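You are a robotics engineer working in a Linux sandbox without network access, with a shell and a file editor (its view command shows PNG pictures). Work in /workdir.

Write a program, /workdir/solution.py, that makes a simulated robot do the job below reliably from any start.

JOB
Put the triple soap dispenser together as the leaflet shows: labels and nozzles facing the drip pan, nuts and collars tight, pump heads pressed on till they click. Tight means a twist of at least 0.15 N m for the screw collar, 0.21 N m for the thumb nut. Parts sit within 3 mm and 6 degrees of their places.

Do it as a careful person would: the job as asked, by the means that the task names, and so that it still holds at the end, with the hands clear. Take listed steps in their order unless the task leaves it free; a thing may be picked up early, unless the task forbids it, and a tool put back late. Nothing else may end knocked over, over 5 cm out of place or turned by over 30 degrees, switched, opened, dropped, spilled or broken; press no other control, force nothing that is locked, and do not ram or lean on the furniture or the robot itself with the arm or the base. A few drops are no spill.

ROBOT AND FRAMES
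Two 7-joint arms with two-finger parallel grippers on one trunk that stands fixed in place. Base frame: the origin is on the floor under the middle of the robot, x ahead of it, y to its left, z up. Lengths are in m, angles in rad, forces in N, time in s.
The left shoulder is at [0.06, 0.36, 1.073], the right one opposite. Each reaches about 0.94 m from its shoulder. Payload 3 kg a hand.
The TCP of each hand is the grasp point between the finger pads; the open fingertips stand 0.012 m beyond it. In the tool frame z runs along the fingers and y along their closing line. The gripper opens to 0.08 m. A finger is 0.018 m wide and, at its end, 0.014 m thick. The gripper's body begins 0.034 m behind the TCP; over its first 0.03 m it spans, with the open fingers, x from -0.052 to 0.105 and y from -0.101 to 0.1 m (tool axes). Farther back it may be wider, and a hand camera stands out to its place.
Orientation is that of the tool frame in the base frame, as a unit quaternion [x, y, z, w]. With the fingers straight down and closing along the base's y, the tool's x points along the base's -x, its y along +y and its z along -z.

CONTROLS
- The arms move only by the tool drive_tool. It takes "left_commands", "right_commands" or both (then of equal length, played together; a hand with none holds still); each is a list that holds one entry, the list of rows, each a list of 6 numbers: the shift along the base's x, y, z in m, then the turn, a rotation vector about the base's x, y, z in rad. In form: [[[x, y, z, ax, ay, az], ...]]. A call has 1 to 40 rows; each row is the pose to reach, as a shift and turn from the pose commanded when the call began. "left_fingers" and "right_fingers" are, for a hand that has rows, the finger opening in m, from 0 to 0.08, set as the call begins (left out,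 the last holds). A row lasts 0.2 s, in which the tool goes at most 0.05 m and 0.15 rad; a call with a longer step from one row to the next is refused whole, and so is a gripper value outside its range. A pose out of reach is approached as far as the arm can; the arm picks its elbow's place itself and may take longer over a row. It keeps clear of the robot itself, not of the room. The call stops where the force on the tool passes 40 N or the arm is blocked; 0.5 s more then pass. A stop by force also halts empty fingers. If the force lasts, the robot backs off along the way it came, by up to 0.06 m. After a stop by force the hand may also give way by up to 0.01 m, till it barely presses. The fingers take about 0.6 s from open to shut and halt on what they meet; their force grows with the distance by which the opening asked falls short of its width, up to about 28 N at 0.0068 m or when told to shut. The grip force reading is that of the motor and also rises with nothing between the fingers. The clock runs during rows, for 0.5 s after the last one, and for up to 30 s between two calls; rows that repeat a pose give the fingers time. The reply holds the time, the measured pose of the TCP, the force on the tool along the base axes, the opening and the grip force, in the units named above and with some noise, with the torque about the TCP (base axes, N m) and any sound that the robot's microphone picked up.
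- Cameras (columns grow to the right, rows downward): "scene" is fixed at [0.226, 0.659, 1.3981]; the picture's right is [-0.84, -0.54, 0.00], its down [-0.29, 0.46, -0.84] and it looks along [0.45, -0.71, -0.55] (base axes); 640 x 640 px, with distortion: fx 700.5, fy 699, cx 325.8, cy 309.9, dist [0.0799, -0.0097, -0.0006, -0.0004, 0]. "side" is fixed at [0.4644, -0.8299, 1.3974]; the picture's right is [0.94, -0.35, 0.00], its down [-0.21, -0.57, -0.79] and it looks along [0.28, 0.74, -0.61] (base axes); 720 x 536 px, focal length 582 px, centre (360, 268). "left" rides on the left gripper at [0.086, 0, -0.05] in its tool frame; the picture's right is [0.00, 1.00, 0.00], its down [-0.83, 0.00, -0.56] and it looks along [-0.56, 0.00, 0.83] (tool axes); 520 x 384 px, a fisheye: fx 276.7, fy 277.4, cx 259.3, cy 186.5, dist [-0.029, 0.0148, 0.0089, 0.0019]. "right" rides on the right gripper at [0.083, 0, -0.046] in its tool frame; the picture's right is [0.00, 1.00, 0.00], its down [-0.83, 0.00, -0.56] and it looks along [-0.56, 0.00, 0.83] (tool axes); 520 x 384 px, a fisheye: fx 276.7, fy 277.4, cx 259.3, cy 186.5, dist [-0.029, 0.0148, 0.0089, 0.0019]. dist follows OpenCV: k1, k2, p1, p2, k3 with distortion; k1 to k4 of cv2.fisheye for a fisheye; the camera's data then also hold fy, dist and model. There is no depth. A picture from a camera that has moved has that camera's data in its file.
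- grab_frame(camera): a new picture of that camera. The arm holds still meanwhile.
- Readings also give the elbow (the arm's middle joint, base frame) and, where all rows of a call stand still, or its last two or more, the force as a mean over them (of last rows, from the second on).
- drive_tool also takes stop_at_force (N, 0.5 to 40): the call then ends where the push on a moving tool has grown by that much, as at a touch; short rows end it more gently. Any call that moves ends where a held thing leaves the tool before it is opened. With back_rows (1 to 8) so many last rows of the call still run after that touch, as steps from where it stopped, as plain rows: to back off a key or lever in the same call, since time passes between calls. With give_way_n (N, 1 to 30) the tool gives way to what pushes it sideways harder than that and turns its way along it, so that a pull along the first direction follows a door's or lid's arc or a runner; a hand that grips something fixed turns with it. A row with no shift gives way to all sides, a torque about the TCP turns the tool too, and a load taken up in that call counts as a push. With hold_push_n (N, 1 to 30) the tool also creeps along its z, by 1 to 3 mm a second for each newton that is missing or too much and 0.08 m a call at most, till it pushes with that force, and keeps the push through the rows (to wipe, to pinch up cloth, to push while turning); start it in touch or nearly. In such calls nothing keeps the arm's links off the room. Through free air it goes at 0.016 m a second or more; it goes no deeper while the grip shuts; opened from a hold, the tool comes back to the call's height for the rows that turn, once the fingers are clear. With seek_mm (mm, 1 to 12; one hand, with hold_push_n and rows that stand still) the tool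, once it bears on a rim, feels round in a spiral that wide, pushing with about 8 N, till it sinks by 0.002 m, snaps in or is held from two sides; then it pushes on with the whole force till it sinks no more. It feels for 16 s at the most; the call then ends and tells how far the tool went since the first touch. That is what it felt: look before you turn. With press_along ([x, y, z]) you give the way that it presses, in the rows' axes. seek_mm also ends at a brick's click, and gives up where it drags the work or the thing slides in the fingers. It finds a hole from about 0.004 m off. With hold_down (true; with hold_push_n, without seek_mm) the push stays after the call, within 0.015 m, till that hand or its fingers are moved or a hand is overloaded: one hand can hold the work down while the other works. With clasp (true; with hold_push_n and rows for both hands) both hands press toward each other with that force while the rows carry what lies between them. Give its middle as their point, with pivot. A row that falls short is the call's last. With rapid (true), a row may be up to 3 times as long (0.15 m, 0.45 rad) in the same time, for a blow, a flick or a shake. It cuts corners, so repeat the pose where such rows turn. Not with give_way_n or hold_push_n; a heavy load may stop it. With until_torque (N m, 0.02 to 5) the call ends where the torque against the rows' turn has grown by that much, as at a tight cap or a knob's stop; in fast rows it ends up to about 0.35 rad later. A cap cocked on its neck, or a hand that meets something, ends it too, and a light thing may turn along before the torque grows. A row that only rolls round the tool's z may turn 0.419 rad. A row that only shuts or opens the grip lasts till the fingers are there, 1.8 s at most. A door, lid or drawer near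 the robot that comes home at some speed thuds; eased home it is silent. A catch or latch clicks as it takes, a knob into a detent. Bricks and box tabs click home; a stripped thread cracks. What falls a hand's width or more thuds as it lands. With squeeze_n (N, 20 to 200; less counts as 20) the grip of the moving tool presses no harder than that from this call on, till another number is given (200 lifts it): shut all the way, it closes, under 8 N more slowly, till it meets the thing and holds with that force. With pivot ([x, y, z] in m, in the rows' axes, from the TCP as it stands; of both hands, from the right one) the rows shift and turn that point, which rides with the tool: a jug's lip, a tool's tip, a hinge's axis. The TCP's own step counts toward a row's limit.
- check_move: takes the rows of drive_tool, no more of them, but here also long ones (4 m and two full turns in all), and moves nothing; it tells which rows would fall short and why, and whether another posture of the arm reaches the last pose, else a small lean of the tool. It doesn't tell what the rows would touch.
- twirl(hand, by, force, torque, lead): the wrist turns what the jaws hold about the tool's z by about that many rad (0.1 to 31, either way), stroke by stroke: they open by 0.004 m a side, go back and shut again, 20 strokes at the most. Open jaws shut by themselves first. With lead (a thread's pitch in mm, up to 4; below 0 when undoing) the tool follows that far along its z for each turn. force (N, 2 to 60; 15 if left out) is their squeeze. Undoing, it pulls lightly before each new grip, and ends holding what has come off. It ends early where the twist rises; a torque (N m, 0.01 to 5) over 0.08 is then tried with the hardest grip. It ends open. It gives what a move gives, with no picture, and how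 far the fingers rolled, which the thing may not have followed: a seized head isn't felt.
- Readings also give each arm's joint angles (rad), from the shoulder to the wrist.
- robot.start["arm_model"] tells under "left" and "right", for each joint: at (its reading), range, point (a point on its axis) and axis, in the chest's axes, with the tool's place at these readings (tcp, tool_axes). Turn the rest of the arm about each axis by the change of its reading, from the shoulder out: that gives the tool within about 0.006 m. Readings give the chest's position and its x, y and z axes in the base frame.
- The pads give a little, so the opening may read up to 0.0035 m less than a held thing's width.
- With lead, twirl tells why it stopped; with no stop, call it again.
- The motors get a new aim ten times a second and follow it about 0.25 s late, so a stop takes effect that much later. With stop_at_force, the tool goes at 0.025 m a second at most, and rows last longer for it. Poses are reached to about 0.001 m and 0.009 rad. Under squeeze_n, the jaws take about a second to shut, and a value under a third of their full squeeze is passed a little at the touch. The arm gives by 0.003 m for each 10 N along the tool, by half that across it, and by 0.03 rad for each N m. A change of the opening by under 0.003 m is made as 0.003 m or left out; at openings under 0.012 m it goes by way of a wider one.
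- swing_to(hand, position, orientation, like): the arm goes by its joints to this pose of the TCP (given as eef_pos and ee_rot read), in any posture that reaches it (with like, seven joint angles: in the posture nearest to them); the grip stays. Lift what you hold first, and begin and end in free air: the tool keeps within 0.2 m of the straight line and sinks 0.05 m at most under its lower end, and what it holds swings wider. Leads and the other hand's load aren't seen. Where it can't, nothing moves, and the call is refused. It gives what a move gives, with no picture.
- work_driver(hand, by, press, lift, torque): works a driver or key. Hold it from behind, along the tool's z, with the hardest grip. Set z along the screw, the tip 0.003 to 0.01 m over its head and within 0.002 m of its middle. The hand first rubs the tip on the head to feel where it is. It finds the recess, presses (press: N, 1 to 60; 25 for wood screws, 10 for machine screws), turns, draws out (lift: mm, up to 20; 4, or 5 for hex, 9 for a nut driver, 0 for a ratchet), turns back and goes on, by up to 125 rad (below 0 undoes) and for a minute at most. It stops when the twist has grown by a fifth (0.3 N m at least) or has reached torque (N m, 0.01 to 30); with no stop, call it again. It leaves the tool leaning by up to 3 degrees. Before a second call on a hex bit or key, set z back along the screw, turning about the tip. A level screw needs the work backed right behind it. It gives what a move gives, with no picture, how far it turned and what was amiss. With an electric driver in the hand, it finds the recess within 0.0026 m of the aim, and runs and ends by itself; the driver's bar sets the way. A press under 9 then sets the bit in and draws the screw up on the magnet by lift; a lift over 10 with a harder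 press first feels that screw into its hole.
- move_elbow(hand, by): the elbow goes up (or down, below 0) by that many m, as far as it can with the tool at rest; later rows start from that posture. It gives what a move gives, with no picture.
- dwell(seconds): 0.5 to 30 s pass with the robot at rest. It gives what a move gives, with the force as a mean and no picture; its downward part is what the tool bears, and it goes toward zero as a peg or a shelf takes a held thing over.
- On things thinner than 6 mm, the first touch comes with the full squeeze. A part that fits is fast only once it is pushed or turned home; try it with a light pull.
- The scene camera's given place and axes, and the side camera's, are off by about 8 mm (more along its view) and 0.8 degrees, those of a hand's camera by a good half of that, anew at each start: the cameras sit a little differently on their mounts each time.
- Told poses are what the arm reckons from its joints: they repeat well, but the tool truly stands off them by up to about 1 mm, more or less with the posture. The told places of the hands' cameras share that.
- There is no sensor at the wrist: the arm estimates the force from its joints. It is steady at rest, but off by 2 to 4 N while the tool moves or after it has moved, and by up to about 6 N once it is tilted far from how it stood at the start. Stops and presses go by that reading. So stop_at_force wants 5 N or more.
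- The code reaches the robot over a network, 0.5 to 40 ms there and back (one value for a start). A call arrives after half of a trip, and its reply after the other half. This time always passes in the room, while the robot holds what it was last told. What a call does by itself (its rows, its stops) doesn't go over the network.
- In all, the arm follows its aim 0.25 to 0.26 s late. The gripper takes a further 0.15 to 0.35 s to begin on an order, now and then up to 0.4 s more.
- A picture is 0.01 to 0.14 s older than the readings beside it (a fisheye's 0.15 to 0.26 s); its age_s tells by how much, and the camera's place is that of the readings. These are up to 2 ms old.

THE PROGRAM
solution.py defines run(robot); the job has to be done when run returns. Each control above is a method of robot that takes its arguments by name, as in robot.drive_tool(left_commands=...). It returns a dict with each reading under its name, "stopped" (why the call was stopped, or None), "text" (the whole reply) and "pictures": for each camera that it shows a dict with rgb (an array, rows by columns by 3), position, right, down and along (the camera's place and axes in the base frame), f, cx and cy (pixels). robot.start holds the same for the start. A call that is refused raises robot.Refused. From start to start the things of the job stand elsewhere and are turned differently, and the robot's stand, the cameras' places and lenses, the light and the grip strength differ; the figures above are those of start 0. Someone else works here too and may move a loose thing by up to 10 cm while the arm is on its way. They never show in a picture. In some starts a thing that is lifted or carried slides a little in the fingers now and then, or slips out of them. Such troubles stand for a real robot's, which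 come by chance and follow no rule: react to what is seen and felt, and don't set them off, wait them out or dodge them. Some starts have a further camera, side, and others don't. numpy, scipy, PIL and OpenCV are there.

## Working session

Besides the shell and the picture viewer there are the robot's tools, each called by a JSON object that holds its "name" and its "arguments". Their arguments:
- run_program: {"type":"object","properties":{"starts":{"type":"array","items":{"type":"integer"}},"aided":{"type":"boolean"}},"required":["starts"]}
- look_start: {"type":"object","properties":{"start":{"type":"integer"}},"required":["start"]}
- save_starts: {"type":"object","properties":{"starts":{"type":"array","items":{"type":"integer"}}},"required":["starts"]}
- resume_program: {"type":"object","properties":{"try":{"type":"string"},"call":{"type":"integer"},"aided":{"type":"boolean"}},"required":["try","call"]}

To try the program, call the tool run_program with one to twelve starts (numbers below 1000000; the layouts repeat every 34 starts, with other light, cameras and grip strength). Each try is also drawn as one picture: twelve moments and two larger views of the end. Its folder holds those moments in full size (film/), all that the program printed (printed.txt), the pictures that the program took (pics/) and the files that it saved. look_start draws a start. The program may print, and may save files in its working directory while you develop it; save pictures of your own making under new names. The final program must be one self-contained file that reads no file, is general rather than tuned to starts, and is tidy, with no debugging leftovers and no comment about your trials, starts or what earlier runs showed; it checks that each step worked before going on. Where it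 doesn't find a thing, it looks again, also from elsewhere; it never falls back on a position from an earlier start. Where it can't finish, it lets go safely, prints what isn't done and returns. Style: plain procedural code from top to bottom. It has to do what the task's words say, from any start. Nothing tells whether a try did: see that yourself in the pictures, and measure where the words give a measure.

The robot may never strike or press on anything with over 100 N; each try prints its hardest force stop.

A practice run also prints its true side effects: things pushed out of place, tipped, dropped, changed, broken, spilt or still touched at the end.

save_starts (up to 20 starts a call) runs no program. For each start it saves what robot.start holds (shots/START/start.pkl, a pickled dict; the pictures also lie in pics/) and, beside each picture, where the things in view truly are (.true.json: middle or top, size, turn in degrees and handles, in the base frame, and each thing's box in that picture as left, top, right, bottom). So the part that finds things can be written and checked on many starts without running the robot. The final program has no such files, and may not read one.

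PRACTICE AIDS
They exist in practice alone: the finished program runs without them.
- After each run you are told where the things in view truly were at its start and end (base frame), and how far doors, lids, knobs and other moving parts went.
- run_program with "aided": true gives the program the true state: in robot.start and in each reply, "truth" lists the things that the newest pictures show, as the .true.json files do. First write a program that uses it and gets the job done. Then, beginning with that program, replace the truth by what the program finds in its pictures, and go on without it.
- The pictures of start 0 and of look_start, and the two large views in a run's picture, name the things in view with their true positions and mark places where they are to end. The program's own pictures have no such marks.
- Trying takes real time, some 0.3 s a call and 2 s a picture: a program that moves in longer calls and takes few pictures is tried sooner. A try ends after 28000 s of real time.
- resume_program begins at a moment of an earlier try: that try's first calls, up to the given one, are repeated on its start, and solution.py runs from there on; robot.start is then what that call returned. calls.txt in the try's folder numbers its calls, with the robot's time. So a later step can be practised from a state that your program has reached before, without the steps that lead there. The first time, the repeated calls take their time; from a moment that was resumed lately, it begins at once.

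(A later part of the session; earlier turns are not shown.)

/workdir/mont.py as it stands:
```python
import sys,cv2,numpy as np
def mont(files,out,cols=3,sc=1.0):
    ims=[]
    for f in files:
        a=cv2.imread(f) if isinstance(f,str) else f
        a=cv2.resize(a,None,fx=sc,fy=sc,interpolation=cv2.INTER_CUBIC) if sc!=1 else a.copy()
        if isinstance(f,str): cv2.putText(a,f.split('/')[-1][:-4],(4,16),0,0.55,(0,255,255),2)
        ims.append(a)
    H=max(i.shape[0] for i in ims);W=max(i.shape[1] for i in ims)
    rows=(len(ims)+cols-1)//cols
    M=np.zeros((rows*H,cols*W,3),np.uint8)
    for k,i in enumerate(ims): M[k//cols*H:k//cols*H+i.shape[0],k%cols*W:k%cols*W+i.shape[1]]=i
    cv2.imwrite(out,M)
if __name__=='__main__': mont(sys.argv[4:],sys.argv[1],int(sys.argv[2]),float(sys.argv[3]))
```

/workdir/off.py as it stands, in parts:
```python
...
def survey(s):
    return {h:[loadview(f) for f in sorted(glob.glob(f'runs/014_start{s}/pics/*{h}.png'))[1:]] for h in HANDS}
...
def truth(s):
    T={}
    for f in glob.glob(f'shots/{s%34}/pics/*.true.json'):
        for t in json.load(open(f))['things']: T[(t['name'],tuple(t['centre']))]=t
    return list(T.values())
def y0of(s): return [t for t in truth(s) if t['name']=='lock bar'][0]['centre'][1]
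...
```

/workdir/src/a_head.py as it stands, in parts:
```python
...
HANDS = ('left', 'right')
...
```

```bash
cd /workdir; cat src/a_head.py src/b_move.py src/c_shapes.py
```

```text
"""Assembles the triple soap dispenser with two arms, guided by the hand cameras."""
import itertools

import cv2
import numpy as np
from scipy.optimize import least_squares
from scipy.spatial.transform import Rotation

HANDS = ('left', 'right')
SHOULDER = {'left': np.array([0.06, 0.36, 1.073]), 'right': np.array([0.06, -0.36, 1.073])}
SIDE = {'left': 1, 'right': -1}
UP = np.array([0.0, 0.0, 1.0])

state = {}


# ---------------------------------------------------------------- poses

def turn(axis, angle):
    return Rotation.from_rotvec(np.asarray(axis, float) * angle).as_matrix()


def pose(position=(0, 0, 0), rotation=None):
    matrix = np.eye(4)
    matrix[:3, 3] = position
    if rotation is not None:
        matrix[:3, :3] = rotation
    return matrix


def shifted(matrix, shift):
    return pose(shift) @ matrix


def nudged(matrix, step):
    """The pose after a shift and a turn, both given in its own axes."""
    return matrix @ pose(step[:3], Rotation.from_rotvec(step[3:]).as_matrix())


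def apply(matrix, points):
    return points @ matrix[:3, :3].T + matrix[:3, 3]


def gap(a, b):
    """Distance and angle between two poses."""
    cosine = (np.trace(a[:3, :3].T @ b[:3, :3]) - 1) / 2
    return np.linalg.norm(a[:3, 3] - b[:3, 3]), np.arccos(np.clip(cosine, -1, 1))


def unit(vectors):
    return vectors / (np.linalg.norm(vectors, axis=-1, keepdims=True) + 1e-12)


def downward(yaw=0.0, lean=0.0):
    """Tool axes with the fingers down; at yaw 0 the camera is on the robot's side, and lean lowers it."""
    return turn(UP, yaw) @ turn((0, 1, 0), -lean) @ np.diag([-1.0, 1.0, -1.0])


# ---------------------------------------------------------------- arms

def call(control, **arguments):
    reply = getattr(state['robot'], control)(**arguments)
    state['readings'].update(reply)
    return reply


def tool_pose(hand):
    readings = state['readings']
    return pose(readings[hand + '_eef_pos'], Rotation.from_quat(readings[hand + '_ee_rot']).as_matrix())


def opening(hand):
    return state['readings'][hand + '_width']


def wrist_point(hand, tools):
    """Where the forearm ends when the hand is at these poses."""
    along = tools[..., :3, 2]
    flange = tools[..., :3, 3] - 0.207 * along
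    inward = SHOULDER[hand] - flange
    return flange + 0.088 * unit(inward - along * np.sum(inward * along, axis=-1, keepdims=True))


def wrist_roll(hand, tools):
    """The last joint's angle, about, counted from the middle of its range."""
    seen = np.einsum('...ij,...i->...j', tools[..., :3, :3], SHOULDER[hand] - tools[..., :3, 3])
    angle = np.arctan2(seen[..., 1], seen[..., 0]) + SIDE[hand] * np.pi / 4
    return (angle + np.pi) % (2 * np.pi) - np.pi


def in_reach(hand, tools):
    stretch = np.linalg.norm(wrist_point(hand, tools) - SHOULDER[hand], axis=-1)
    return (stretch < 0.708) & (abs(wrist_roll(hand, tools)) < 2.7)


def between(hand, start, end, step, angle_step=0.14):
    """Poses on the straight way from start to end; the wrist rolls the way its range allows."""
    axis = np.cross(start[:3, 2], end[:3, 2])
    swing = np.arctan2(np.linalg.norm(axis), start[:3, 2] @ end[:3, 2])
    rest = (turn(unit(axis), swing) @ start[:3, :3]).T @ end[:3, :3]
    roll = np.arctan2(rest[1, 0], rest[0, 0])
    roll += 2 * np.pi * round((wrist_roll(hand, start) - wrist_roll(hand, end) - roll) / (2 * np.pi))
    count = int(max(1, np.ceil(gap(start, end)[0] / step), np.ceil(np.hypot(roll, swing) / angle_step)))
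    return [pose(start[:3, 3] + part * (end[:3, 3] - start[:3, 3]),
                 turn(unit(axis), swing * part) @ start[:3, :3] @ turn(UP, roll * part))
            for part in np.arange(1, count + 1) / count]


def as_rows(start, poses):
    return [[*map(float, p[:3, 3] - start[:3, 3]),
             *map(float, Rotation.from_matrix(p[:3, :3] @ start[:3, :3].T).as_rotvec())] for p in poses]


def forget_aim(hand):
    """After a touch the commanded pose is unknown; it is learnt again from the next free moves."""
    state['aim'][hand] = tool_pose(hand)
    state['free moves'][hand] = 0


def move(hand, *targets, step=0.045, angle_step=0.14, fingers=None, **options):
    """Drives the hand through the targets. Returns why it was stopped, or None."""
    poses = []
    for start, end in zip((state['aim'][hand], *targets), targets):
        poses += between(hand, start, end, step, angle_step)
    if fingers is not None:
        options[hand + '_fingers'] = float(fingers)
    for first in range(0, len(poses), 20):
        chunk = poses[first:first + 20]
        reply = call('drive_tool', **{hand + '_commands': [as_rows(state['aim'][hand], chunk)]}, **options)
        state['aim'][hand] = chunk[-1]
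        if reply['stopped']:
            forget_aim(hand)
            return reply['stopped']
    state['free moves'][hand] += 1
    miss = np.linalg.inv(targets[-1]) @ tool_pose(hand)
    trust = 1.0 if gap(np.eye(4), miss)[0] > 0.002 else max(0.25, 1 / state['free moves'][hand])
    state['aim'][hand] = nudged(targets[-1], trust * np.r_[miss[:3, 3], Rotation.from_matrix(miss[:3, :3]).as_rotvec()])
    return None


# ---------------------------------------------------------------- shapes
# A solid is [centre x, y, z, half size x, y, z, round]; round ones are cylinders along z.
# 'solids' hide and collide, 'outline' holds the solids whose edges show well in a picture,
# 'rings' (x, y, z, radius) are the rims of holes.

def box(x, y, z):
    ranges = np.array([r if np.ndim(r) else (-r, r) for r in (x, y, z)], float)
    return [*ranges.mean(1), *(np.ptp(ranges, axis=1) / 2), 0]


def cylinder(radius, z, x=0.0, y=0.0):
    return [x, y, np.mean(z), radius, radius, np.ptp(z) / 2, 1]


def top_of(solid):
    return [*solid[:2], solid[2] + solid[5], *solid[3:5], 0, solid[6]]


def shape(outline, plain=(), rings=()):
    return dict(outline=np.array(outline).reshape(-1, 7), solids=np.array([*outline, *plain]), rings=list(rings))


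MAT_THICKNESS = 0.009
POCKETS = {'shampoo': 0.07, 'conditioner': 0.0, 'body wash': -0.07}
POSTS = (-0.13, 0.13)
RACK_HOLES = [(x, -0.223, 0.104) for x in (-0.111, -0.045, 0.021)]
PEGS = [(x, -0.29) for x in (-0.115, -0.025, 0.065)] + [(x, -0.35) for x in (-0.045, 0.045)]
MAT = box((-0.2045, 0.1135), 0.379, (-MAT_THICKNESS, 0))
TABLE = box((-0.245, 0.4), 0.62, (-0.04, -MAT_THICKNESS))
PLATE = box((-0.095, 0.035), 0.15, (0, 0.0115))

# The station's frame lies on the mat under the middle pocket, with x away from the drip pan.
SHAPES = {
    'station': shape(
        [top_of(PLATE), box(0.031, 0.105, (0.0135, 0.034)), top_of(MAT), box((-0.146, 0.055), (-0.241, -0.205), (0.097, 0.1045)),
         *[cylinder(0.006, (0.0125, 0.105), y=y) for y in POSTS],
         *[cylinder(0.0035, (0.105, 0.1257), y=y) for y in POSTS]],
        [PLATE, MAT, TABLE, *[box((x, x + 0.01), (-0.241, -0.205), (0, 0.097)) for x in (-0.146, 0.045)],
         *[box((-0.185, -0.135), (y - 0.0035, y + 0.0035), (0, 0.01)) for y in (-0.169, -0.059)],
         *[box((0.058, 0.108), (y - 0.0035, y + 0.0035), (0, 0.012)) for y in (-0.1, 0.1)],
         *[cylinder(0.0035, (0, 0.008), x, y) for x, y in PEGS]]),
    'pan': shape([box(0.0248, 0.0952, (0, 0.0177))]),
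    'grate': shape([box(0.0198, 0.0902, (0.0105, 0.0105))], [box(0.0198, 0.0902, (0, 0.0105)), box(0.0026, 0.012, (0.01, 0.028))]),
    'flask': shape([box(0.0234, 0.0234, (0, 0.0912)), cylinder(0.0128, (0.093, 0.1163))], rings=[(0, 0, 0.116, 0.0091)]),
    'bar': shape([box(0.0222, 0.1452, (0.0061, 0.0061))], [box(0.0222, 0.1452, (0, 0.006))],
                 [(0, y, 0.0061, 0.0139) for y in POCKETS.values()] + [(0, y, 0.0061, 0.0038) for y in POSTS]),
    'nut': shape([cylinder(0.0139, (0.007, 0.0175))], [cylinder(0.008, (0, 0.007))], [(0, 0, 0.0172, 0.0041)]),
    'pump': shape([cylinder(0.0038, (0.0185, 0.03)), cylinder(0.0069, (0.003, 0.0185)), cylinder(0.0127, (0, 0.003)),
                   cylinder(0.0074, (-0.027, 0)), cylinder(0.0022, (-0.1, -0.037))]),
    'collar': shape([cylinder(0.0179, (0, 0.017))], rings=[(0, 0, 0.0175, 0.007)]),
    'head': shape([cylinder(0.01, (0, 0.016)), cylinder(0.012, (0.0163, 0.0195)), box((-0.0517, -0.012), 0.0042, (0.014, 0.0195))],
                  [cylinder(0.0025, (0.01, 0.014), x=-0.047)]),
}


def finger_solids(width):
    return np.array([box(x, sorted((side * (width / 2 + inner), side * (width / 2 + outer))), z)
                     for side in (1, -1) for x, inner, outer, z in
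                     ((0.009, 0, 0.0145, (-0.008, 0.012)), (0.01, 0.002, 0.021, (-0.02, -0.008)),
                      (0.011, 0.006, 0.028, (-0.034, -0.02)))])


HAND_SOLIDS = np.array([box(0.021, 0.101, (-0.06, -0.034)), box(0.032, 0.101, (-0.112, -0.06)),
                        box((-0.053, -0.02), 0.015, (-0.087, -0.042)), box((0.02, 0.112), 0.014, (-0.085, -0.045)),
                        cylinder(0.046, (-0.25, -0.112))])


def distance_to(solids, points):
    """Distance of each point from the nearest solid, below zero inside."""
    offset = abs(points[:, None] - solids[:, :3])
    is_round = solids[:, 6] > 0
    offset[:, is_round, 0] = np.hypot(offset[:, is_round, 0], offset[:, is_round, 1])
    offset[:, is_round, 1] = 0
    beyond = offset - solids[:, 3:6]
    return (np.linalg.norm(np.maximum(beyond, 0), axis=2) + np.minimum(beyond.max(2), 0)).min(1)


def hidden_by(solids, points, eye):
    """Tells for each point whether a solid lies between it and the eye."""
    start = points[:, None] - solids[:, :3]
    ray = (eye - points)[:, None] + 1e-9
    half = solids[:, 3:6] - 0.0004
    a, b = (-half - start) / ray, (half - start) / ray
    near, far = np.minimum(a, b).max(2), np.maximum(a, b).min(2)
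    flat = np.sum(ray[..., :2] ** 2, axis=2)
    middle = -np.sum(start[..., :2] * ray[..., :2], axis=2) / flat
    chord = middle ** 2 - (np.sum(start[..., :2] ** 2, axis=2) - half[:, 0] ** 2) / flat
    reach = np.where(solids[:, 6] > 0, np.sign(chord) * np.sqrt(abs(chord)), np.inf)
    return (np.maximum(np.maximum(near, middle - reach), 0) < np.minimum(np.minimum(far, middle + reach), 1)).any(1)


def line_samples(a, b, spacing):
    length = np.linalg.norm(b - a)
    count = int(np.clip(length / spacing, 1, 24))
    return np.c_[a + (b - a) * (np.arange(count)[:, None] + 0.5) / count, np.tile((b - a) / length, (count, 1))]


def ring_samples(x, y, z, radius, spacing):
    angles = np.linspace(0, 2 * np.pi, int(max(8, 2 * np.pi * radius / spacing)), endpoint=False)
    cos, sin = np.cos(angles), np.sin(angles)
    return np.c_[x + radius * cos, y + radius * sin, z + 0 * cos, -sin, cos, 0 * cos]


def edge_samples(kind, eye, spacing):
    """Points and tangents on the edges of a shape as seen from the eye, all in its own frame."""
    samples = [ring_samples(*ring, spacing) for ring in SHAPES[kind]['rings']]
    for solid in SHAPES[kind]['outline']:
        centre, half = solid[:3], solid[3:6]
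        if solid[6]:
            samples += [ring_samples(*centre[:2], centre[2] + end * half[2], half[0], spacing) for end in (1, -1)]
            toward = eye[:2] - centre[:2]
            for side in (1, -1):
                angle = np.arctan2(toward[1], toward[0]) + side * np.arccos(min(1, half[0] / np.linalg.norm(toward)))
                rim = centre + half[0] * np.array([np.cos(angle), np.sin(angle), 0])
                samples.append(line_samples(rim - half * UP, rim + half * UP, spacing))
        else:
            for axis, first, second in itertools.product(range(3), (1, -1), (1, -1)):
                a, b = (np.roll((end, first, second), axis) for end in (-0.92, 0.92))
                if half[2] or a[2] == 1:
                    samples.append(line_samples(centre + half * a, centre + half * b, spacing))
    return np.vstack(samples)
```

```bash
cd /workdir; cat src/d_camera.py off.py e.py
```

```text
# ---------------------------------------------------------------- cameras

def make_view(hand, picture, tool, width):
    u, _, v = np.linalg.svd(np.column_stack([picture['right'], picture['down'], picture['along']]))
    return dict(hand=hand, tool=tool, width=width, told=pose(picture['position'], u @ v), rgb=np.asarray(picture['rgb']),
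                focal=np.array([picture['f'], picture['fy']]), centre=np.array([picture['cx'], picture['cy']]),
                lens=np.r_[picture['dist'][::-1], 1.0],
                smooth=cv2.GaussianBlur(np.sqrt(np.asarray(picture['rgb'], np.float32) + 10), (0, 0), 0.7))


def camera_pose(view, mount=None):
    return nudged(view['told'], state['mount'][view['hand']] if mount is None else mount)


def project(view, points, mount=None):
    camera = camera_pose(view, mount)
    local = (points - camera[:3, 3]) @ camera[:3, :3]
    radius = np.hypot(local[..., 0], local[..., 1]) + 1e-12
    angle = np.arctan2(radius, local[..., 2])
    return view['centre'] + view['focal'] * local[..., :2] * (angle * np.polyval(view['lens'], angle ** 2) / radius)[..., None]


def sight_lines(view, pixels, mount=None):
    flat = (pixels - view['centre']) / view['focal']
    angle = radius = np.linalg.norm(flat, axis=1) + 1e-12
    for _ in range(8):
        angle = radius / np.polyval(view['lens'], angle ** 2)
    return np.c_[flat * (np.sin(angle) / radius)[:, None], np.cos(angle)] @ camera_pose(view, mount)[:3, :3].T


def sample(image, pixels, how=cv2.INTER_LINEAR):
    """The image's values at an array of pixels with two leading axes."""
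    pixels = pixels.astype(np.float32)
    return cv2.remap(image, pixels[..., 0], pixels[..., 1], how)


def in_frame(view, pixels):
    height, width = view['rgb'].shape[:2]
    u, v = pixels[..., 0], pixels[..., 1]
    return (u > 6) & (u < width - 7) & (v > 6) & (v < 0.88 * height) & (np.hypot(u - width / 2, v - height / 2) < 0.57 * width)


def visible(view, points, things):
    """Tells for each point whether it is in the picture and not behind the fingers or one of the things."""
    eye = camera_pose(view)[:3, 3]
    seen = in_frame(view, project(view, points))
    fingers = finger_solids(view['width']) + [0, 0, 0, 0.002, 0.0015, 0.002, 0]
    for solids, place in [(fingers, view['tool'])] + [(SHAPES[t['kind']]['solids'], t['pose']) for t in things]:
        inverse = np.linalg.inv(place)
        seen[seen] = ~hidden_by(solids, apply(inverse, points[seen]), apply(inverse, eye))
    return seen


def calibrate_by_features(views):
    """How the camera sits on its mount, from features that several of its pictures share."""
    sift = cv2.SIFT_create(1200, contrastThreshold=0.02)
    features = []
    for view in views:
        grey = cv2.resize(cv2.cvtColor(view['rgb'], cv2.COLOR_RGB2GRAY), None, fx=2, fy=2, interpolation=cv2.INTER_CUBIC)
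        points, descriptors = sift.detectAndCompute(grey, None)
        features.append(((np.array([p.pt for p in points]) + 0.25) / 2 - 0.5, descriptors))
    pairs = []
    for i, j in itertools.combinations(range(len(views)), 2):
        matches = [m for m, other in cv2.BFMatcher().knnMatch(features[i][1], features[j][1], k=2)
                   if m.distance < 0.65 * other.distance]
        a, b = features[i][0][[m.queryIdx for m in matches]], features[j][0][[m.trainIdx for m in matches]]
        moved = np.linalg.norm(a - b, axis=1) > 3
        if moved.sum() > 3:
            pairs.append((views[i], views[j], a[moved], b[moved]))

    def misfit(mount):
        errors = [mount / MOUNT_SPREAD]
        for one, other, a, b in pairs:
            baseline = camera_pose(other, mount)[:3, 3] - camera_pose(one, mount)[:3, 3]
            first, second = sight_lines(one, a, mount), sight_lines(other, b, mount)
            normals = np.cross(baseline, first), np.cross(baseline, second)
            errors.append(one['focal'][0] * np.sum(first * normals[1], axis=1) / np.linalg.norm(np.hstack(normals), axis=1))
        return np.concatenate(errors)

    mount = np.zeros(6)
    for scale in (3, 1, 0.4):
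        mount = least_squares(misfit, mount, loss='cauchy', f_scale=scale, x_scale=0.001).x
    return mount


MOUNT_SPREAD = np.array([0.005, 0.005, 0.008, 0.01, 0.01, 0.01])


# ---------------------------------------------------------------- fitting shapes to edges

def match_edges(view, thing, others, reach):
    """Looks across each visible model edge for the picture's edge.

    Returns the model points, the pixels found, the edges' normals and how many points were tried."""
    place, eye = thing['pose'], camera_pose(view)[:3, 3]
    spacing = max(0.002, 0.018 * np.linalg.norm(eye - place[:3, 3]))
    samples = edge_samples(thing['kind'], apply(np.linalg.inv(place), eye), spacing)
    samples = samples[visible(view, apply(place, samples[:, :3]), [thing, *others])]
    if not len(samples):
        return np.zeros((0, 3)), np.zeros((0, 2)), np.zeros((0, 2)), 0
    pixels = project(view, apply(place, samples[:, :3]))
    tangent = unit(project(view, apply(place, samples[:, :3] + 1e-4 * samples[:, 3:])) - pixels)
    normal = tangent[:, ::-1] * (-1, 1)
    offsets = np.arange(-reach - 1, reach + 1.01, 0.25)
    across = pixels[:, None] + offsets[:, None] * normal[:, None]
    profile = sum(sample(view['smooth'], across + side * tangent[:, None], cv2.INTER_CUBIC) for side in (-1.2, 0, 1.2)) / 3
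    slope = np.linalg.norm(profile[:, 4:] - profile[:, :-4], axis=2)
    before, here, after = slope[:, :-2], slope[:, 1:-1], slope[:, 2:]
    offsets = offsets[3:-3]
    merit = np.sqrt(here) * np.exp(-0.5 * (offsets / reach) ** 2) * ((here >= before) & (here >= after) & (here > 0.3))
    best = np.arange(len(merit)), merit.argmax(1)
    found = merit[best] > 0
    fine = 0.125 * (before[best] - after[best]) / np.minimum(before[best] - 2 * here[best] + after[best], -1e-6)
    targets = pixels + (offsets[best[1]] + fine)[:, None] * normal
    return samples[found, :3], targets[found], normal[found], len(samples)


def fit(thing, views, others, spread, reaches=(3, 2, 1.5), frame=None, with_mount=False):
    """Moves a thing so that its edges lie on those in the pictures. Returns the share of edges that agree.

    The spread tells how far it may be off along and about the axes of the frame (the base's, if none is given)."""
    anchor = thing['pose']
    if frame is None:
        frame = pose(apply(anchor, SHAPES[thing['kind']]['solids'][0, :3]))
    offset = np.linalg.inv(frame) @ anchor
    mount = state['mount'][views[0]['hand']]
    spread = np.r_[spread, MOUNT_SPREAD / 4] if with_mount else np.array(spread)
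    step = np.zeros(len(spread))
    for reach in reaches:
        matches = [match_edges(view, thing, others, reach) for view in views]

        def misfit(values):
            place = nudged(frame, values[:6]) @ offset
            return np.concatenate([
                np.sum((project(view, apply(place, points), mount + values[6:] if with_mount else None) - targets) * normals, axis=1)
                for view, (points, targets, normals, _) in zip(views, matches)])

        errors = misfit(step)
        slopes = np.column_stack([(misfit(step + 1e-5 * e) - errors) / 1e-5 for e in np.eye(len(step))])
        change = np.zeros(len(step))
        for scale in (reach, reach / 2, reach / 3, reach / 3):
            weights = 1 / (1 + ((errors + slopes @ change) / scale) ** 2) * min(1, 60 / max(1, len(errors)))
            change = -np.linalg.solve(slopes.T * weights @ slopes + np.diag(spread ** -2.0),
                                      slopes.T * weights @ errors + step / spread ** 2)
        step += change
        thing['pose'] = nudged(frame, step[:6]) @ offset
        if with_mount:
            state['mount'][views[0]['hand']] = mount + step[6:]
    return np.sum(abs(misfit(step)) < 0.7) / max(25, sum(match[3] for match in matches))

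import glob,json,os,pickle,time,sys
src=''.join(open(f).read() for f in sorted(glob.glob('/workdir/src/[a-y]_*.py')))
exec(compile(src,'src','exec'))
np.set_printoptions(suppress=True,linewidth=200,precision=4)
CAM={'left':np.array([.086,0,-.05]),'right':np.array([.083,0,-.046])}
RC=np.array([[0,1,0],[-.829,0,-.559],[-.559,0,.829]]).T
def loadview(f,width=.08):
    p=json.load(open(f[:-4]+'.json')); p['rgb']=cv2.imread(f)[:,:,::-1].copy(); h=f[:-4].split('_')[-1]
    v=make_view(h,p,None,width); R=v['told'][:3,:3]@RC.T; v['tool']=pose(v['told'][:3,3]-R@CAM[h],R); v['name']=f
    return v
def survey(s):
    return {h:[loadview(f) for f in sorted(glob.glob(f'runs/014_start{s}/pics/*{h}.png'))[1:]] for h in HANDS}
STARTS=[0,2,3,4,11,14,16,19,24,25,28,32]
def truth(s):
    T={}
    for f in glob.glob(f'shots/{s%34}/pics/*.true.json'):
        for t in json.load(open(f))['things']: T[(t['name'],tuple(t['centre']))]=t
    return list(T.values())
def y0of(s): return [t for t in truth(s) if t['name']=='lock bar'][0]['centre'][1]
def draw(view,things,others=(),sc=3,crop=None,found=False):
    a=cv2.resize(view['rgb'][:,:,::-1],None,fx=sc,fy=sc,interpolation=cv2.INTER_CUBIC); allp=[]
    for t in things:
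        eye=camera_pose(view)[:3,3]; sp=max(.001,.008*np.linalg.norm(eye-t['pose'][:3,3]))
        S=edge_samples(t['kind'],apply(np.linalg.inv(t['pose']),eye),sp); P=apply(t['pose'],S[:,:3]); P=P[visible(view,P,[*things,*others])]
        uv=(project(view,P)+.5)*sc-.5; allp.append(uv)
        for q in uv: cv2.circle(a,(int(round(q[0])),int(round(q[1]))),1 if sc>2 else 0,(0,0,255),-1)
    if crop:
        c=allp[0].mean(0) if len(allp[0]) else (0,0); a=cv2.getRectSubPix(a,(crop,crop),(float(round(c[0])),float(round(c[1]))))
    return a
state['mount']={h:np.zeros(6) for h in HANDS}
from mont import mont
KIND={'flask':'flask','pump':'pump','bar':'bar','pan':'pan','grate':'grate','collar':'collar','head':'head','nut':'nut'}
MID={'flask':(0,0,.058),'pump':(0,0,-.035),'bar':(0,0,.003),'pan':(0,0,.009),'grate':(0,0,.014),'collar':(0,0,.0085),'head':(-.02,0,.01),'nut':(0,0,.0085)}
def true_thing(t,dy=np.zeros(3)):
    k=t['name'].split()[-1]; R=turn(UP,np.radians(t['yaw']+90))
    return dict(kind=k,name=t['name'].replace(' flask','') if k=='flask' else k,pose=pose(np.array(t['centre'])-R@MID[k]+dy,R),tilt=t['tilt'])
def setup(s):
    C=pickle.load(open('v/cal2.pkl','rb'))
    for h in HANDS: state['mount'][h]=C[s,h][1]
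    return {h:dict(kind='station',pose=C[s,h][2]) for h in HANDS}
import json
def shot(h,name):
    call('dwell',seconds=.5); r=state['robot'].grab_frame(camera=h)
    T=tool_pose(h)
    print(name,h,T[:3,3].round(3),'roll',round(float(wrist_roll(h,T)),2),state['readings'][h+'_joint angles'])
def run(robot):
    state.update(robot=robot,readings=dict(robot.start),aim={}); state['free moves']={}
    for h in HANDS: forget_aim(h)
    T=robot.start['truth']; T=T['things'] if isinstance(T,dict) else T
    y0=[t for t in T if t['name']=='lock bar'][0]['centre'][1]; pi=np.pi
    park={h:pose((.45,SIDE[h]*.5,1.08),downward()) for h in HANDS}
    move('right',park['right'],fingers=.08)
    for h,views in (('left',[(.55,.1-y0,1.08,0,0),(.64,.03,.98,0,0),(.72,.1,.98,-pi/2,0),(.72,.38,1.02,-pi/2,0),(.76,.3,1.02,-pi,0),(.64,.32,1.02,0,-.2),(.7,.2,1.02,pi/2-.3,0)]),
                    ('right',[(.55,-.1-y0,1.08,0,0),(.64,-.03,.98,0,0),(.72,-.1,.98,pi/2,0),(.72,-.35,.98,pi/2,0),(.76,-.25,1.0,pi,0),(.64,-.32,1.0,0,-.2),(.7,-.15,1.0,-pi/2+.3,0)])):
        for i,(x,y,z,yaw,lean) in enumerate(views):
            P=pose((x,y+y0,z),downward(yaw,lean))
            for k in range(30):
                if in_reach(h,P): break
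                d=SHOULDER[h]-P[:3,3]; d[2]=0; P=shifted(P,.005*unit(d))
            s=move(h,P,fingers=.08)
            if s or gap(P,tool_pose(h))[0]>.002: print('!!',s,gap(P,tool_pose(h)))
            shot(h,i)
        move(h,park[h])
```

View /workdir/start0/pics/000_scene.png

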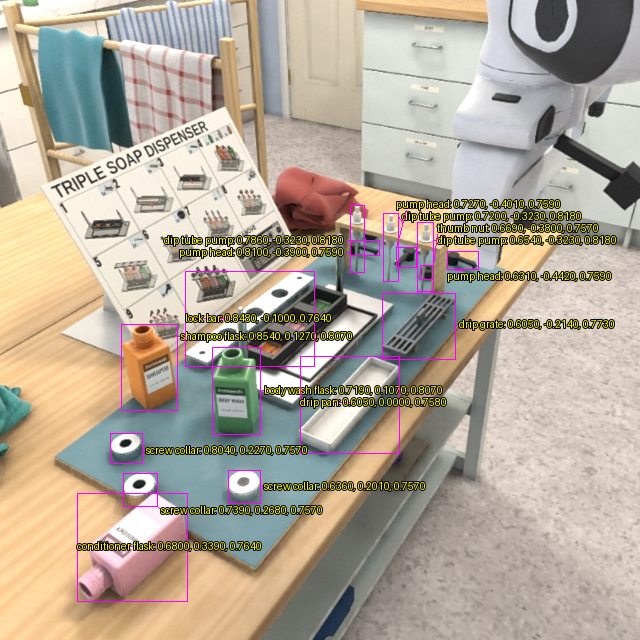

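```bash
cd /workdir; cat mont.py; ls runs/014_start2/pics; python -c "
from off import *
S=survey(2)
ims=[v['rgb'][:,:,::-1] for h in HANDS for v in S[h]]
rows=[np.hstack(ims[i:i+4] + [np.zeros_like(ims[0])]*(4-len(ims[i:i+4]))) for i in (0,4,8,12)]
cv2.imwrite('v/s2.png',np.vstack(rows))
"; cat summ.py
```

```text
import sys,cv2,numpy as np
def mont(files,out,cols=3,sc=1.0):
    ims=[]
    for f in files:
        a=cv2.imread(f) if isinstance(f,str) else f
        a=cv2.resize(a,None,fx=sc,fy=sc,interpolation=cv2.INTER_CUBIC) if sc!=1 else a.copy()
        if isinstance(f,str): cv2.putText(a,f.split('/')[-1][:-4],(4,16),0,0.55,(0,255,255),2)
        ims.append(a)
    H=max(i.shape[0] for i in ims);W=max(i.shape[1] for i in ims)
    rows=(len(ims)+cols-1)//cols
    M=np.zeros((rows*H,cols*W,3),np.uint8)
    for k,i in enumerate(ims): M[k//cols*H:k//cols*H+i.shape[0],k%cols*W:k%cols*W+i.shape[1]]=i
    cv2.imwrite(out,M)
if __name__=='__main__': mont(sys.argv[4:],sys.argv[1],int(sys.argv[2]),float(sys.argv[3]))
000_left.json
000_left.png
000_right.json
000_right.png
000_scene.json
000_scene.png
000_side.json
000_side.png
004_left.json
004_left.png
008_left.json
008_left.png
012_left.json
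012_left.png
015_left.json
015_left.png
019_left.json
019_left.png
024_left.json
024_left.png
028_left.json
028_left.png
033_right.json
033_right.png
036_right.json
036_right.png
040_right.json
040_right.png
043_right.json
043_right.png
047_right.json
047_right.png
052_right.json
052_right.png
056_right.json
056_right.png
import json,glob,pickle,numpy as np
for i in range(34):
    d=pickle.load(open(f'shots/{i}/start.pkl','rb'))
    T={}
    for f in glob.glob(f'shots/{i}/pics/*.true.json'):
        for t in json.load(open(f))['things']:
            T[(t['name'],tuple(t['centre']))]=t
    print('---',i,list(d['pictures']),d['chest position'],d['left_eef_pos'],d['right_eef_pos'],'scene',np.round(d['pictures']['scene']['position'],2), d['pictures']['left']['rgb'].shape, d['pictures']['left'].get('model'),d['pictures']['left']['f'])
    s=''
    for k in sorted(T):
        t=T[k]; s+=f"{t['name'].replace(' ','')[:9]}{t['centre']}y{t['yaw']:.0f}"+(f"T{t['tilt']}" if t['tilt'] else '')+' '
    print(s.replace(', ',',').replace('0.','.'))
```

View /workdir/v/s2.png

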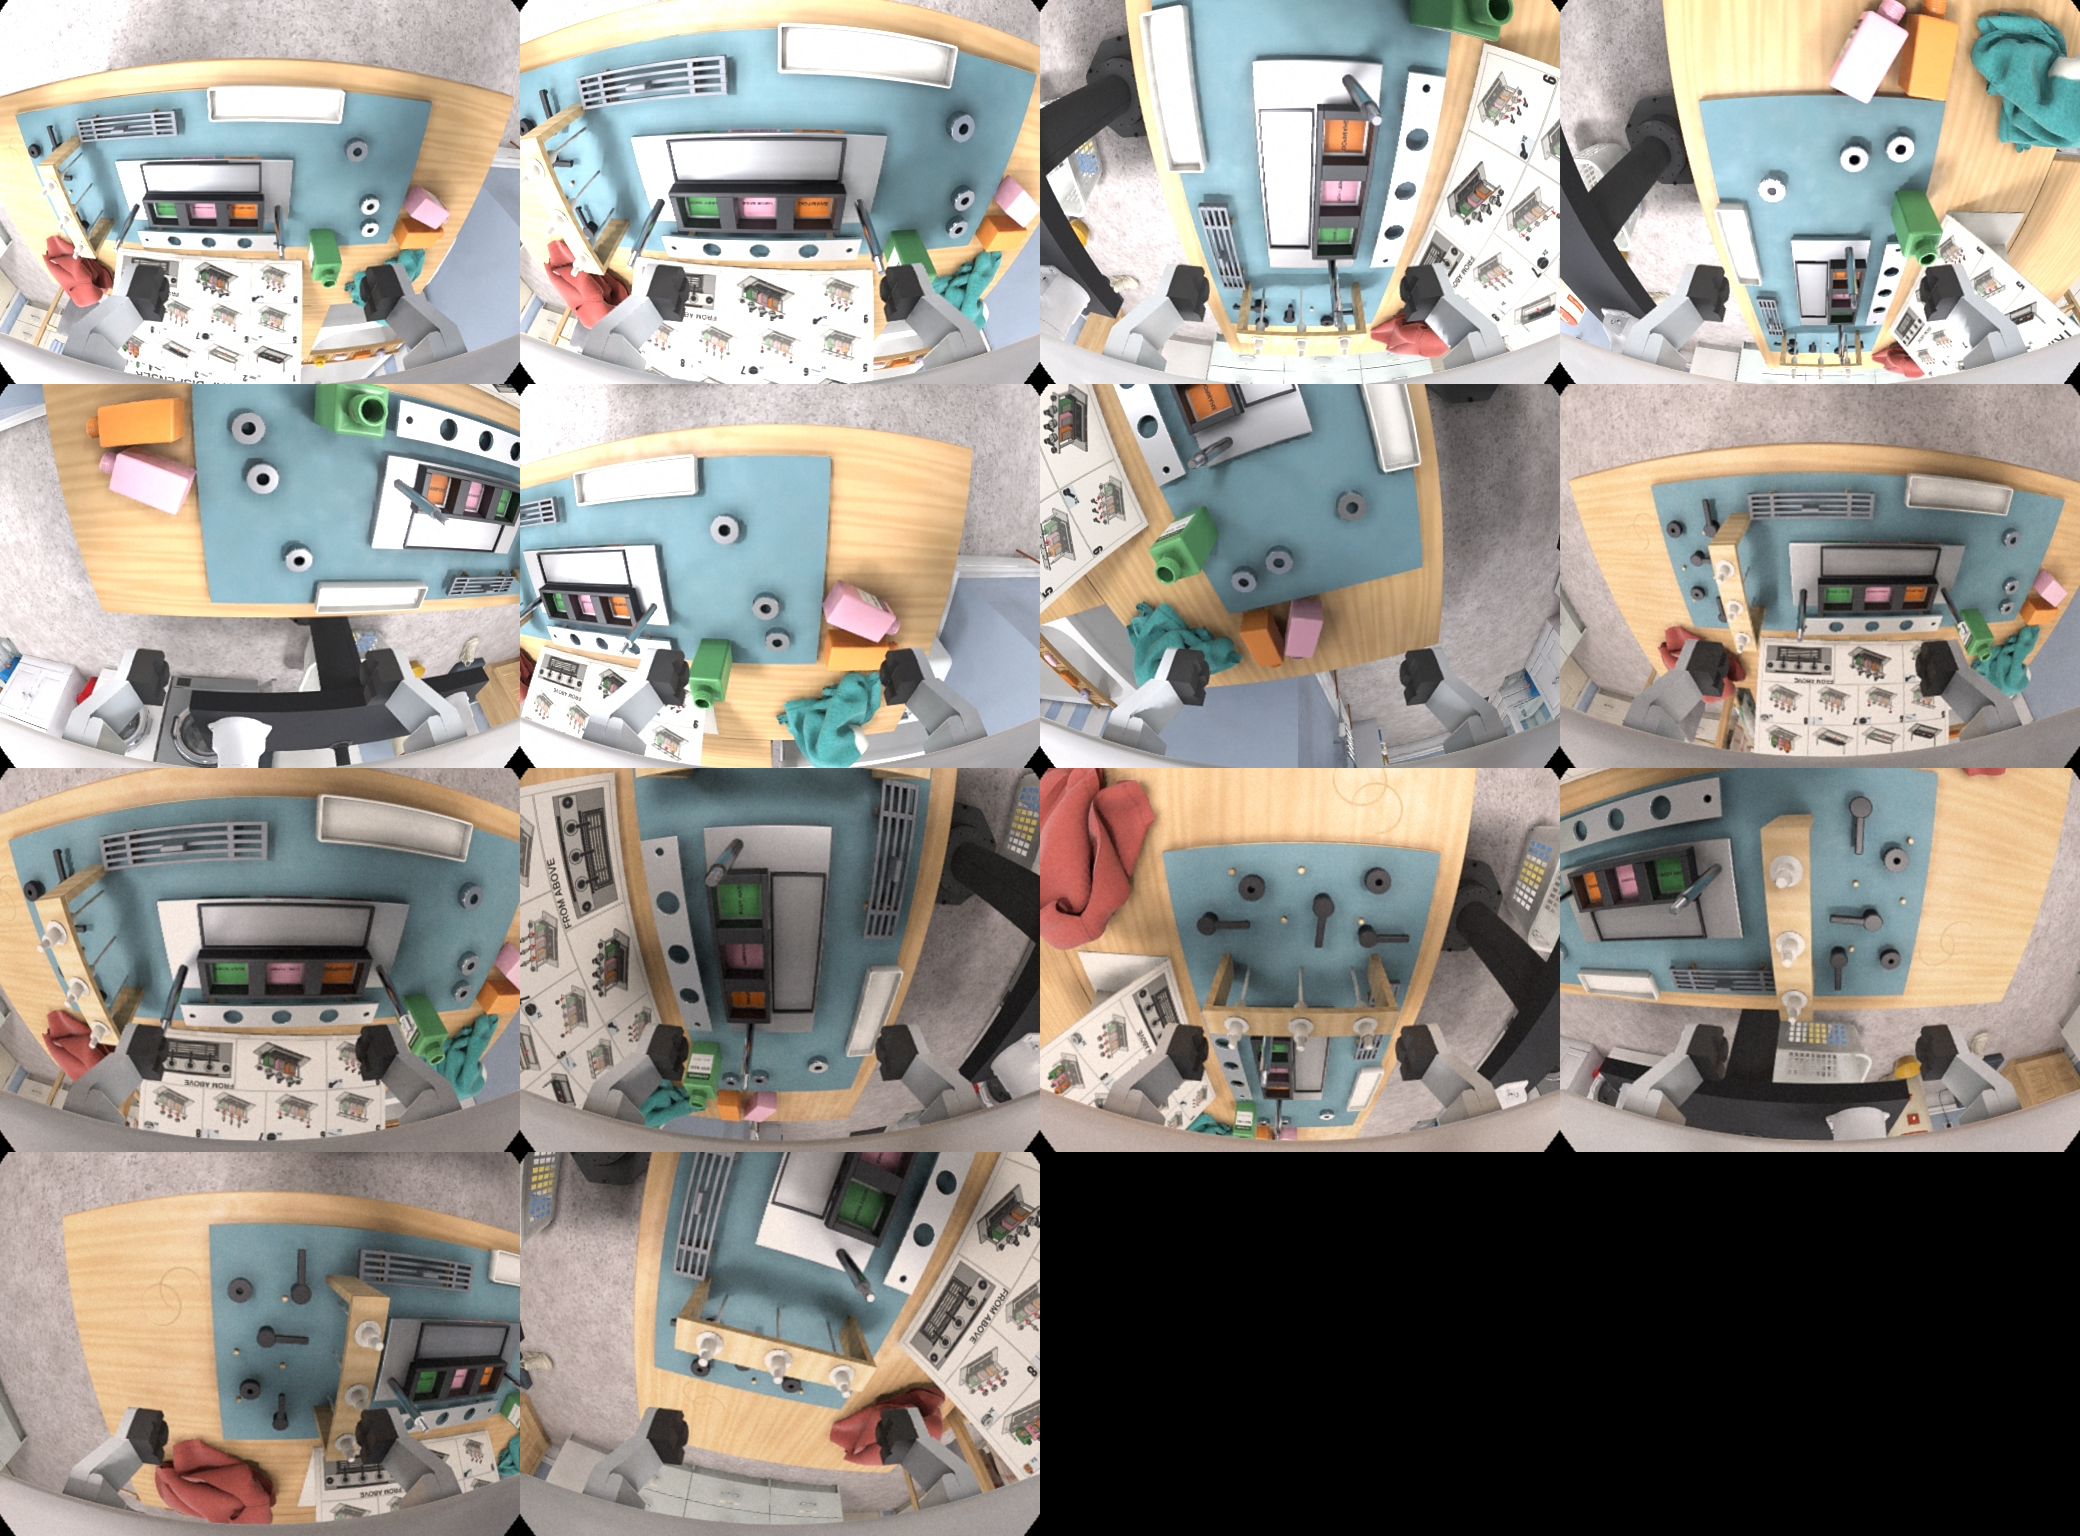

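```bash
cd /workdir; python -c "
from off import *
for s in range(34):
    y0=y0of(s); o=f'{s} y0={y0:.2f}'
    for k in ('pan','grate','flask','collar','head','nut'):
        o+=' |'+k[0]
        for t in truth(s):
            if t['name'].split()[-1]==k:
                c=t['centre']
                if k=='grate' and abs(c[0]-.605)<.002 and abs(c[1]-y0+.114)<.002: continue
                o+=f' {c[0]*1000:.0f},{(c[1]-y0)*1000:.0f}'+(f'/{t[\"yaw\"]+90:.0f}' if k in('flask','head','pan') else '')+(f'T{t[\"tilt\"]}' if t['tilt'] else '')
    print(o)
"
```

```text
0 y0=-0.10 |p 605,100/0 |g |f 854,227/-17 680,439/86T90 719,207/-64 |c 636,301 739,368 804,327 |h 631,-342/-13 727,-301/-87 810,-290/0 |n 669,-280
1 y0=0.00 |p 605,100/0 |g |f 834,210/53 635,225/-6 719,200/240 |c 677,342 761,294 824,336 |h 630,-290/0 720,-290/0 822,-289/75 |n 689,-336
2 y0=0.00 |p 580,121/0 |g |f 839,448/-3T90 773,442/67T90 850,218/90 |c 651,250 761,299 820,315 |h 621,-273/1 697,-292/266 810,-290/0 |n 638,-343
3 y0=-0.20 |p 605,100/0 |g |f 733,198/51 856,221/55 696,451/247T90 |c 648,321 736,288 815,324 |h 630,-290/0 720,-290/0 639,-348/50 |n 720,-350
4 y0=0.05 |p 554,125/-6T13 |g |f 620,459/-81T90 849,226/150 814,417/115T13 |c 700,265 733,354 820,315 |h 629,-351/-44 710,-278/173 810,-290/0 |n 689,-353
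5 y0=0.00 |p 605,100/0 |g |f 826,198/-22 635,225/-6 728,225/3 |c 692,347 750,293 817,366 |h 630,-290/0 720,-290/0 660,-353/259 |n 810,-289
6 y0=0.00 |p 605,100/0 |g |f 709,440/-38T90 635,225/-6 716,203/144 |c 650,305 822,245 820,315 |h 630,-290/0 709,-296/165 810,-290/0 |n 717,-372
7 y0=-0.10 |p 605,100/0 |g |f 798,189/92 666,459/190T90 728,225/3 |c 640,253 763,327 820,315 |h 630,-290/0 720,-290/0 810,-290/0 |n 630,-349
8 y0=-0.10 |p 564,226/-3 |g |f 820,225/4 737,454/-83T90 728,225/3 |c 669,346 658,248 811,285 |h 630,-290/0 816,-265/3 737,-373/77 |n 800,-364T5
9 y0=0.00 |p 605,100/0 |g |f 816,455/129 764,210/-75 667,412/87 |c 660,315 711,318 787,299 |h 630,-290/0 720,-290/0 810,-290/0 |n 670,-352
10 y0=0.00 |p 605,100/0 |g |f 841,461/100T90 635,225/-6 715,229/168 |c 673,356 740,315 800,331 |h 638,-340/-89 720,-290/0 836,-326/211 |n 689,-351
11 y0=-0.05 |p 605,100/0 |g |f 820,412/226T10 635,225/-6 713,202/72 |c 731,360 673,369 783,332 |h 630,-290/0 720,-290/0 750,-373/94 |n 669,-334
12 y0=0.00 |p 605,100/0 |g |f 814,191/12 635,225/-6 722,213/4 |c 652,292 731,364 809,342 |h 640,-360/-65 720,-290/0 825,-378/94 |n 642,-273
13 y0=0.00 |p 568,101/1 |g |f 794,213/20 635,225/-6 787,460/257T90 |c 657,286 722,267 795,316 |h 620,-330/35 720,-290/0 810,-290/0 |n 689,-341
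14 y0=0.00 |p 556,187/-6T14 |g |f 819,459/168T90 731,240/269 707,430/116 |c 814,246 720,358 766,303 |h 640,-350/210 723,-268/-3 810,-290/0 |n 738,-327
15 y0=0.00 |p 605,100/0 |g |f 763,227/223 635,225/-6 774,442/-39T90 |c 668,285 740,315 820,315 |h 627,-356/-68 712,-290/37 832,-268/94 |n 714,-369
16 y0=0.10 |p 550,124/0T16 |g |f 837,413/265 635,225/-6 720,239/-18 |c 637,301 830,263 660,364 |h 630,-290/0 641,-361/38 794,-289/154 |n 708,-291
17 y0=0.00 |p 605,100/0 |g |f 746,458/92T90 635,225/-6 754,225/207 |c 652,295 664,369 820,315 |h 630,-290/0 834,-272/111 659,-361/-16 |n 810,-358T4
18 y0=0.00 |p 605,100/0 |g |f 800,222/240 691,226/162 786,443/-64T90 |c 660,315 685,369 727,294 |h 633,-282/46 720,-290/0 824,-290/27 |n 674,-346
19 y0=0.05 |p 605,100/0 |g |f 800,374/95 610,441/163T90 728,225/3 |c 643,291 738,346 834,292 |h 630,-290/0 778,-373/94 810,-290/0 |n 674,-344
20 y0=-0.10 |p 605,100/0 |g |f 864,247/149 635,225/-6 718,189/268 |c 824,366 643,300 753,340 |h 630,-290/0 720,-290/0 793,-282/257 |n 678,-364
21 y0=-0.10 |p 605,100/0 |g |f 781,451/-1 635,225/-6 745,208/216 |c 690,338 816,302 789,368 |h 630,-290/0 720,-290/0 810,-290/0 |n 775,-341
22 y0=0.00 |p 605,100/0 |g |f 857,271/220 635,225/-6 728,225/3 |c 747,369 675,319 815,363 |h 630,-290/0 720,-290/0 810,-290/0 |n 692,-340
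23 y0=0.00 |p 605,100/0 |g |f 832,442/81T90 635,225/-6 728,225/3 |c 660,315 755,329 689,369 |h 652,-329/16 732,-287/78 810,-290/0 |n 717,-372
24 y0=-0.05 |p 605,100/0 |g |f 860,211/252 740,200/12 671,447/-21T90 |c 660,315 808,365 810,283 |h 642,-278/158 732,-279/191 834,-326/91T13 |n 667,-329
25 y0=0.00 |p 558,219/176T17 |g |f 737,195/77 698,417/241T13 830,464/-52 |c 719,263 760,356 820,294 |h 657,-359/264 720,-290/0 810,-290/0 |n 777,-359
26 y0=0.00 |p 605,100/0 |g |f 862,192/243 635,225/-6 741,219/248 |c 629,368 728,345 808,314 |h 626,-362/-35 734,-286/40 810,-290/0 |n 720,-350
27 y0=0.00 |p 605,100/0 |g |f 820,225/4 739,196/95 807,449/-74T90 |c 686,288 714,355 828,294 |h 630,-290/0 720,-290/0 810,-290/0 |n 696,-364
28 y0=0.00 |p 570,107/-14 |g |f 799,375/-76 844,234/266 701,453/88T90 |c 647,257 738,246 793,314 |h 630,-290/0 720,-290/0 832,-298/186 |n 664,-367
29 y0=0.05 |p 605,100/0 |g |f 734,234/216 635,225/-6 816,375/191 |c 681,329 740,315 820,315 |h 652,-297/23 643,-358/159 810,-290/0 |n 739,-344
30 y0=-0.10 |p 605,100/0 |g |f 779,455/85 828,232/246 728,225/3 |c 636,285 740,315 831,336 |h 660,-361/-22 704,-279/-44 810,-290/0 |n 720,-350
31 y0=-0.05 |p 605,100/0 |g |f 739,429/93 635,225/-6 717,191/7 |c 629,343 810,247 753,368 |h 630,-290/0 720,-290/0 810,-290/0 |n 677,-364
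32 y0=0.00 |p 565,238/180 |g |f 740,448/77 635,225/-6 801,218/157 |c 660,315 760,339 834,298 |h 630,-290/0 655,-371/130 834,-298/259 |n 779,-342
33 y0=0.00 |p 605,100/0 |g |f 773,457/-13T90 635,225/-6 728,209/158 |c 652,343 760,309 821,272 |h 630,-290/0 720,-290/0 635,-343/34 |n 805,-304
```

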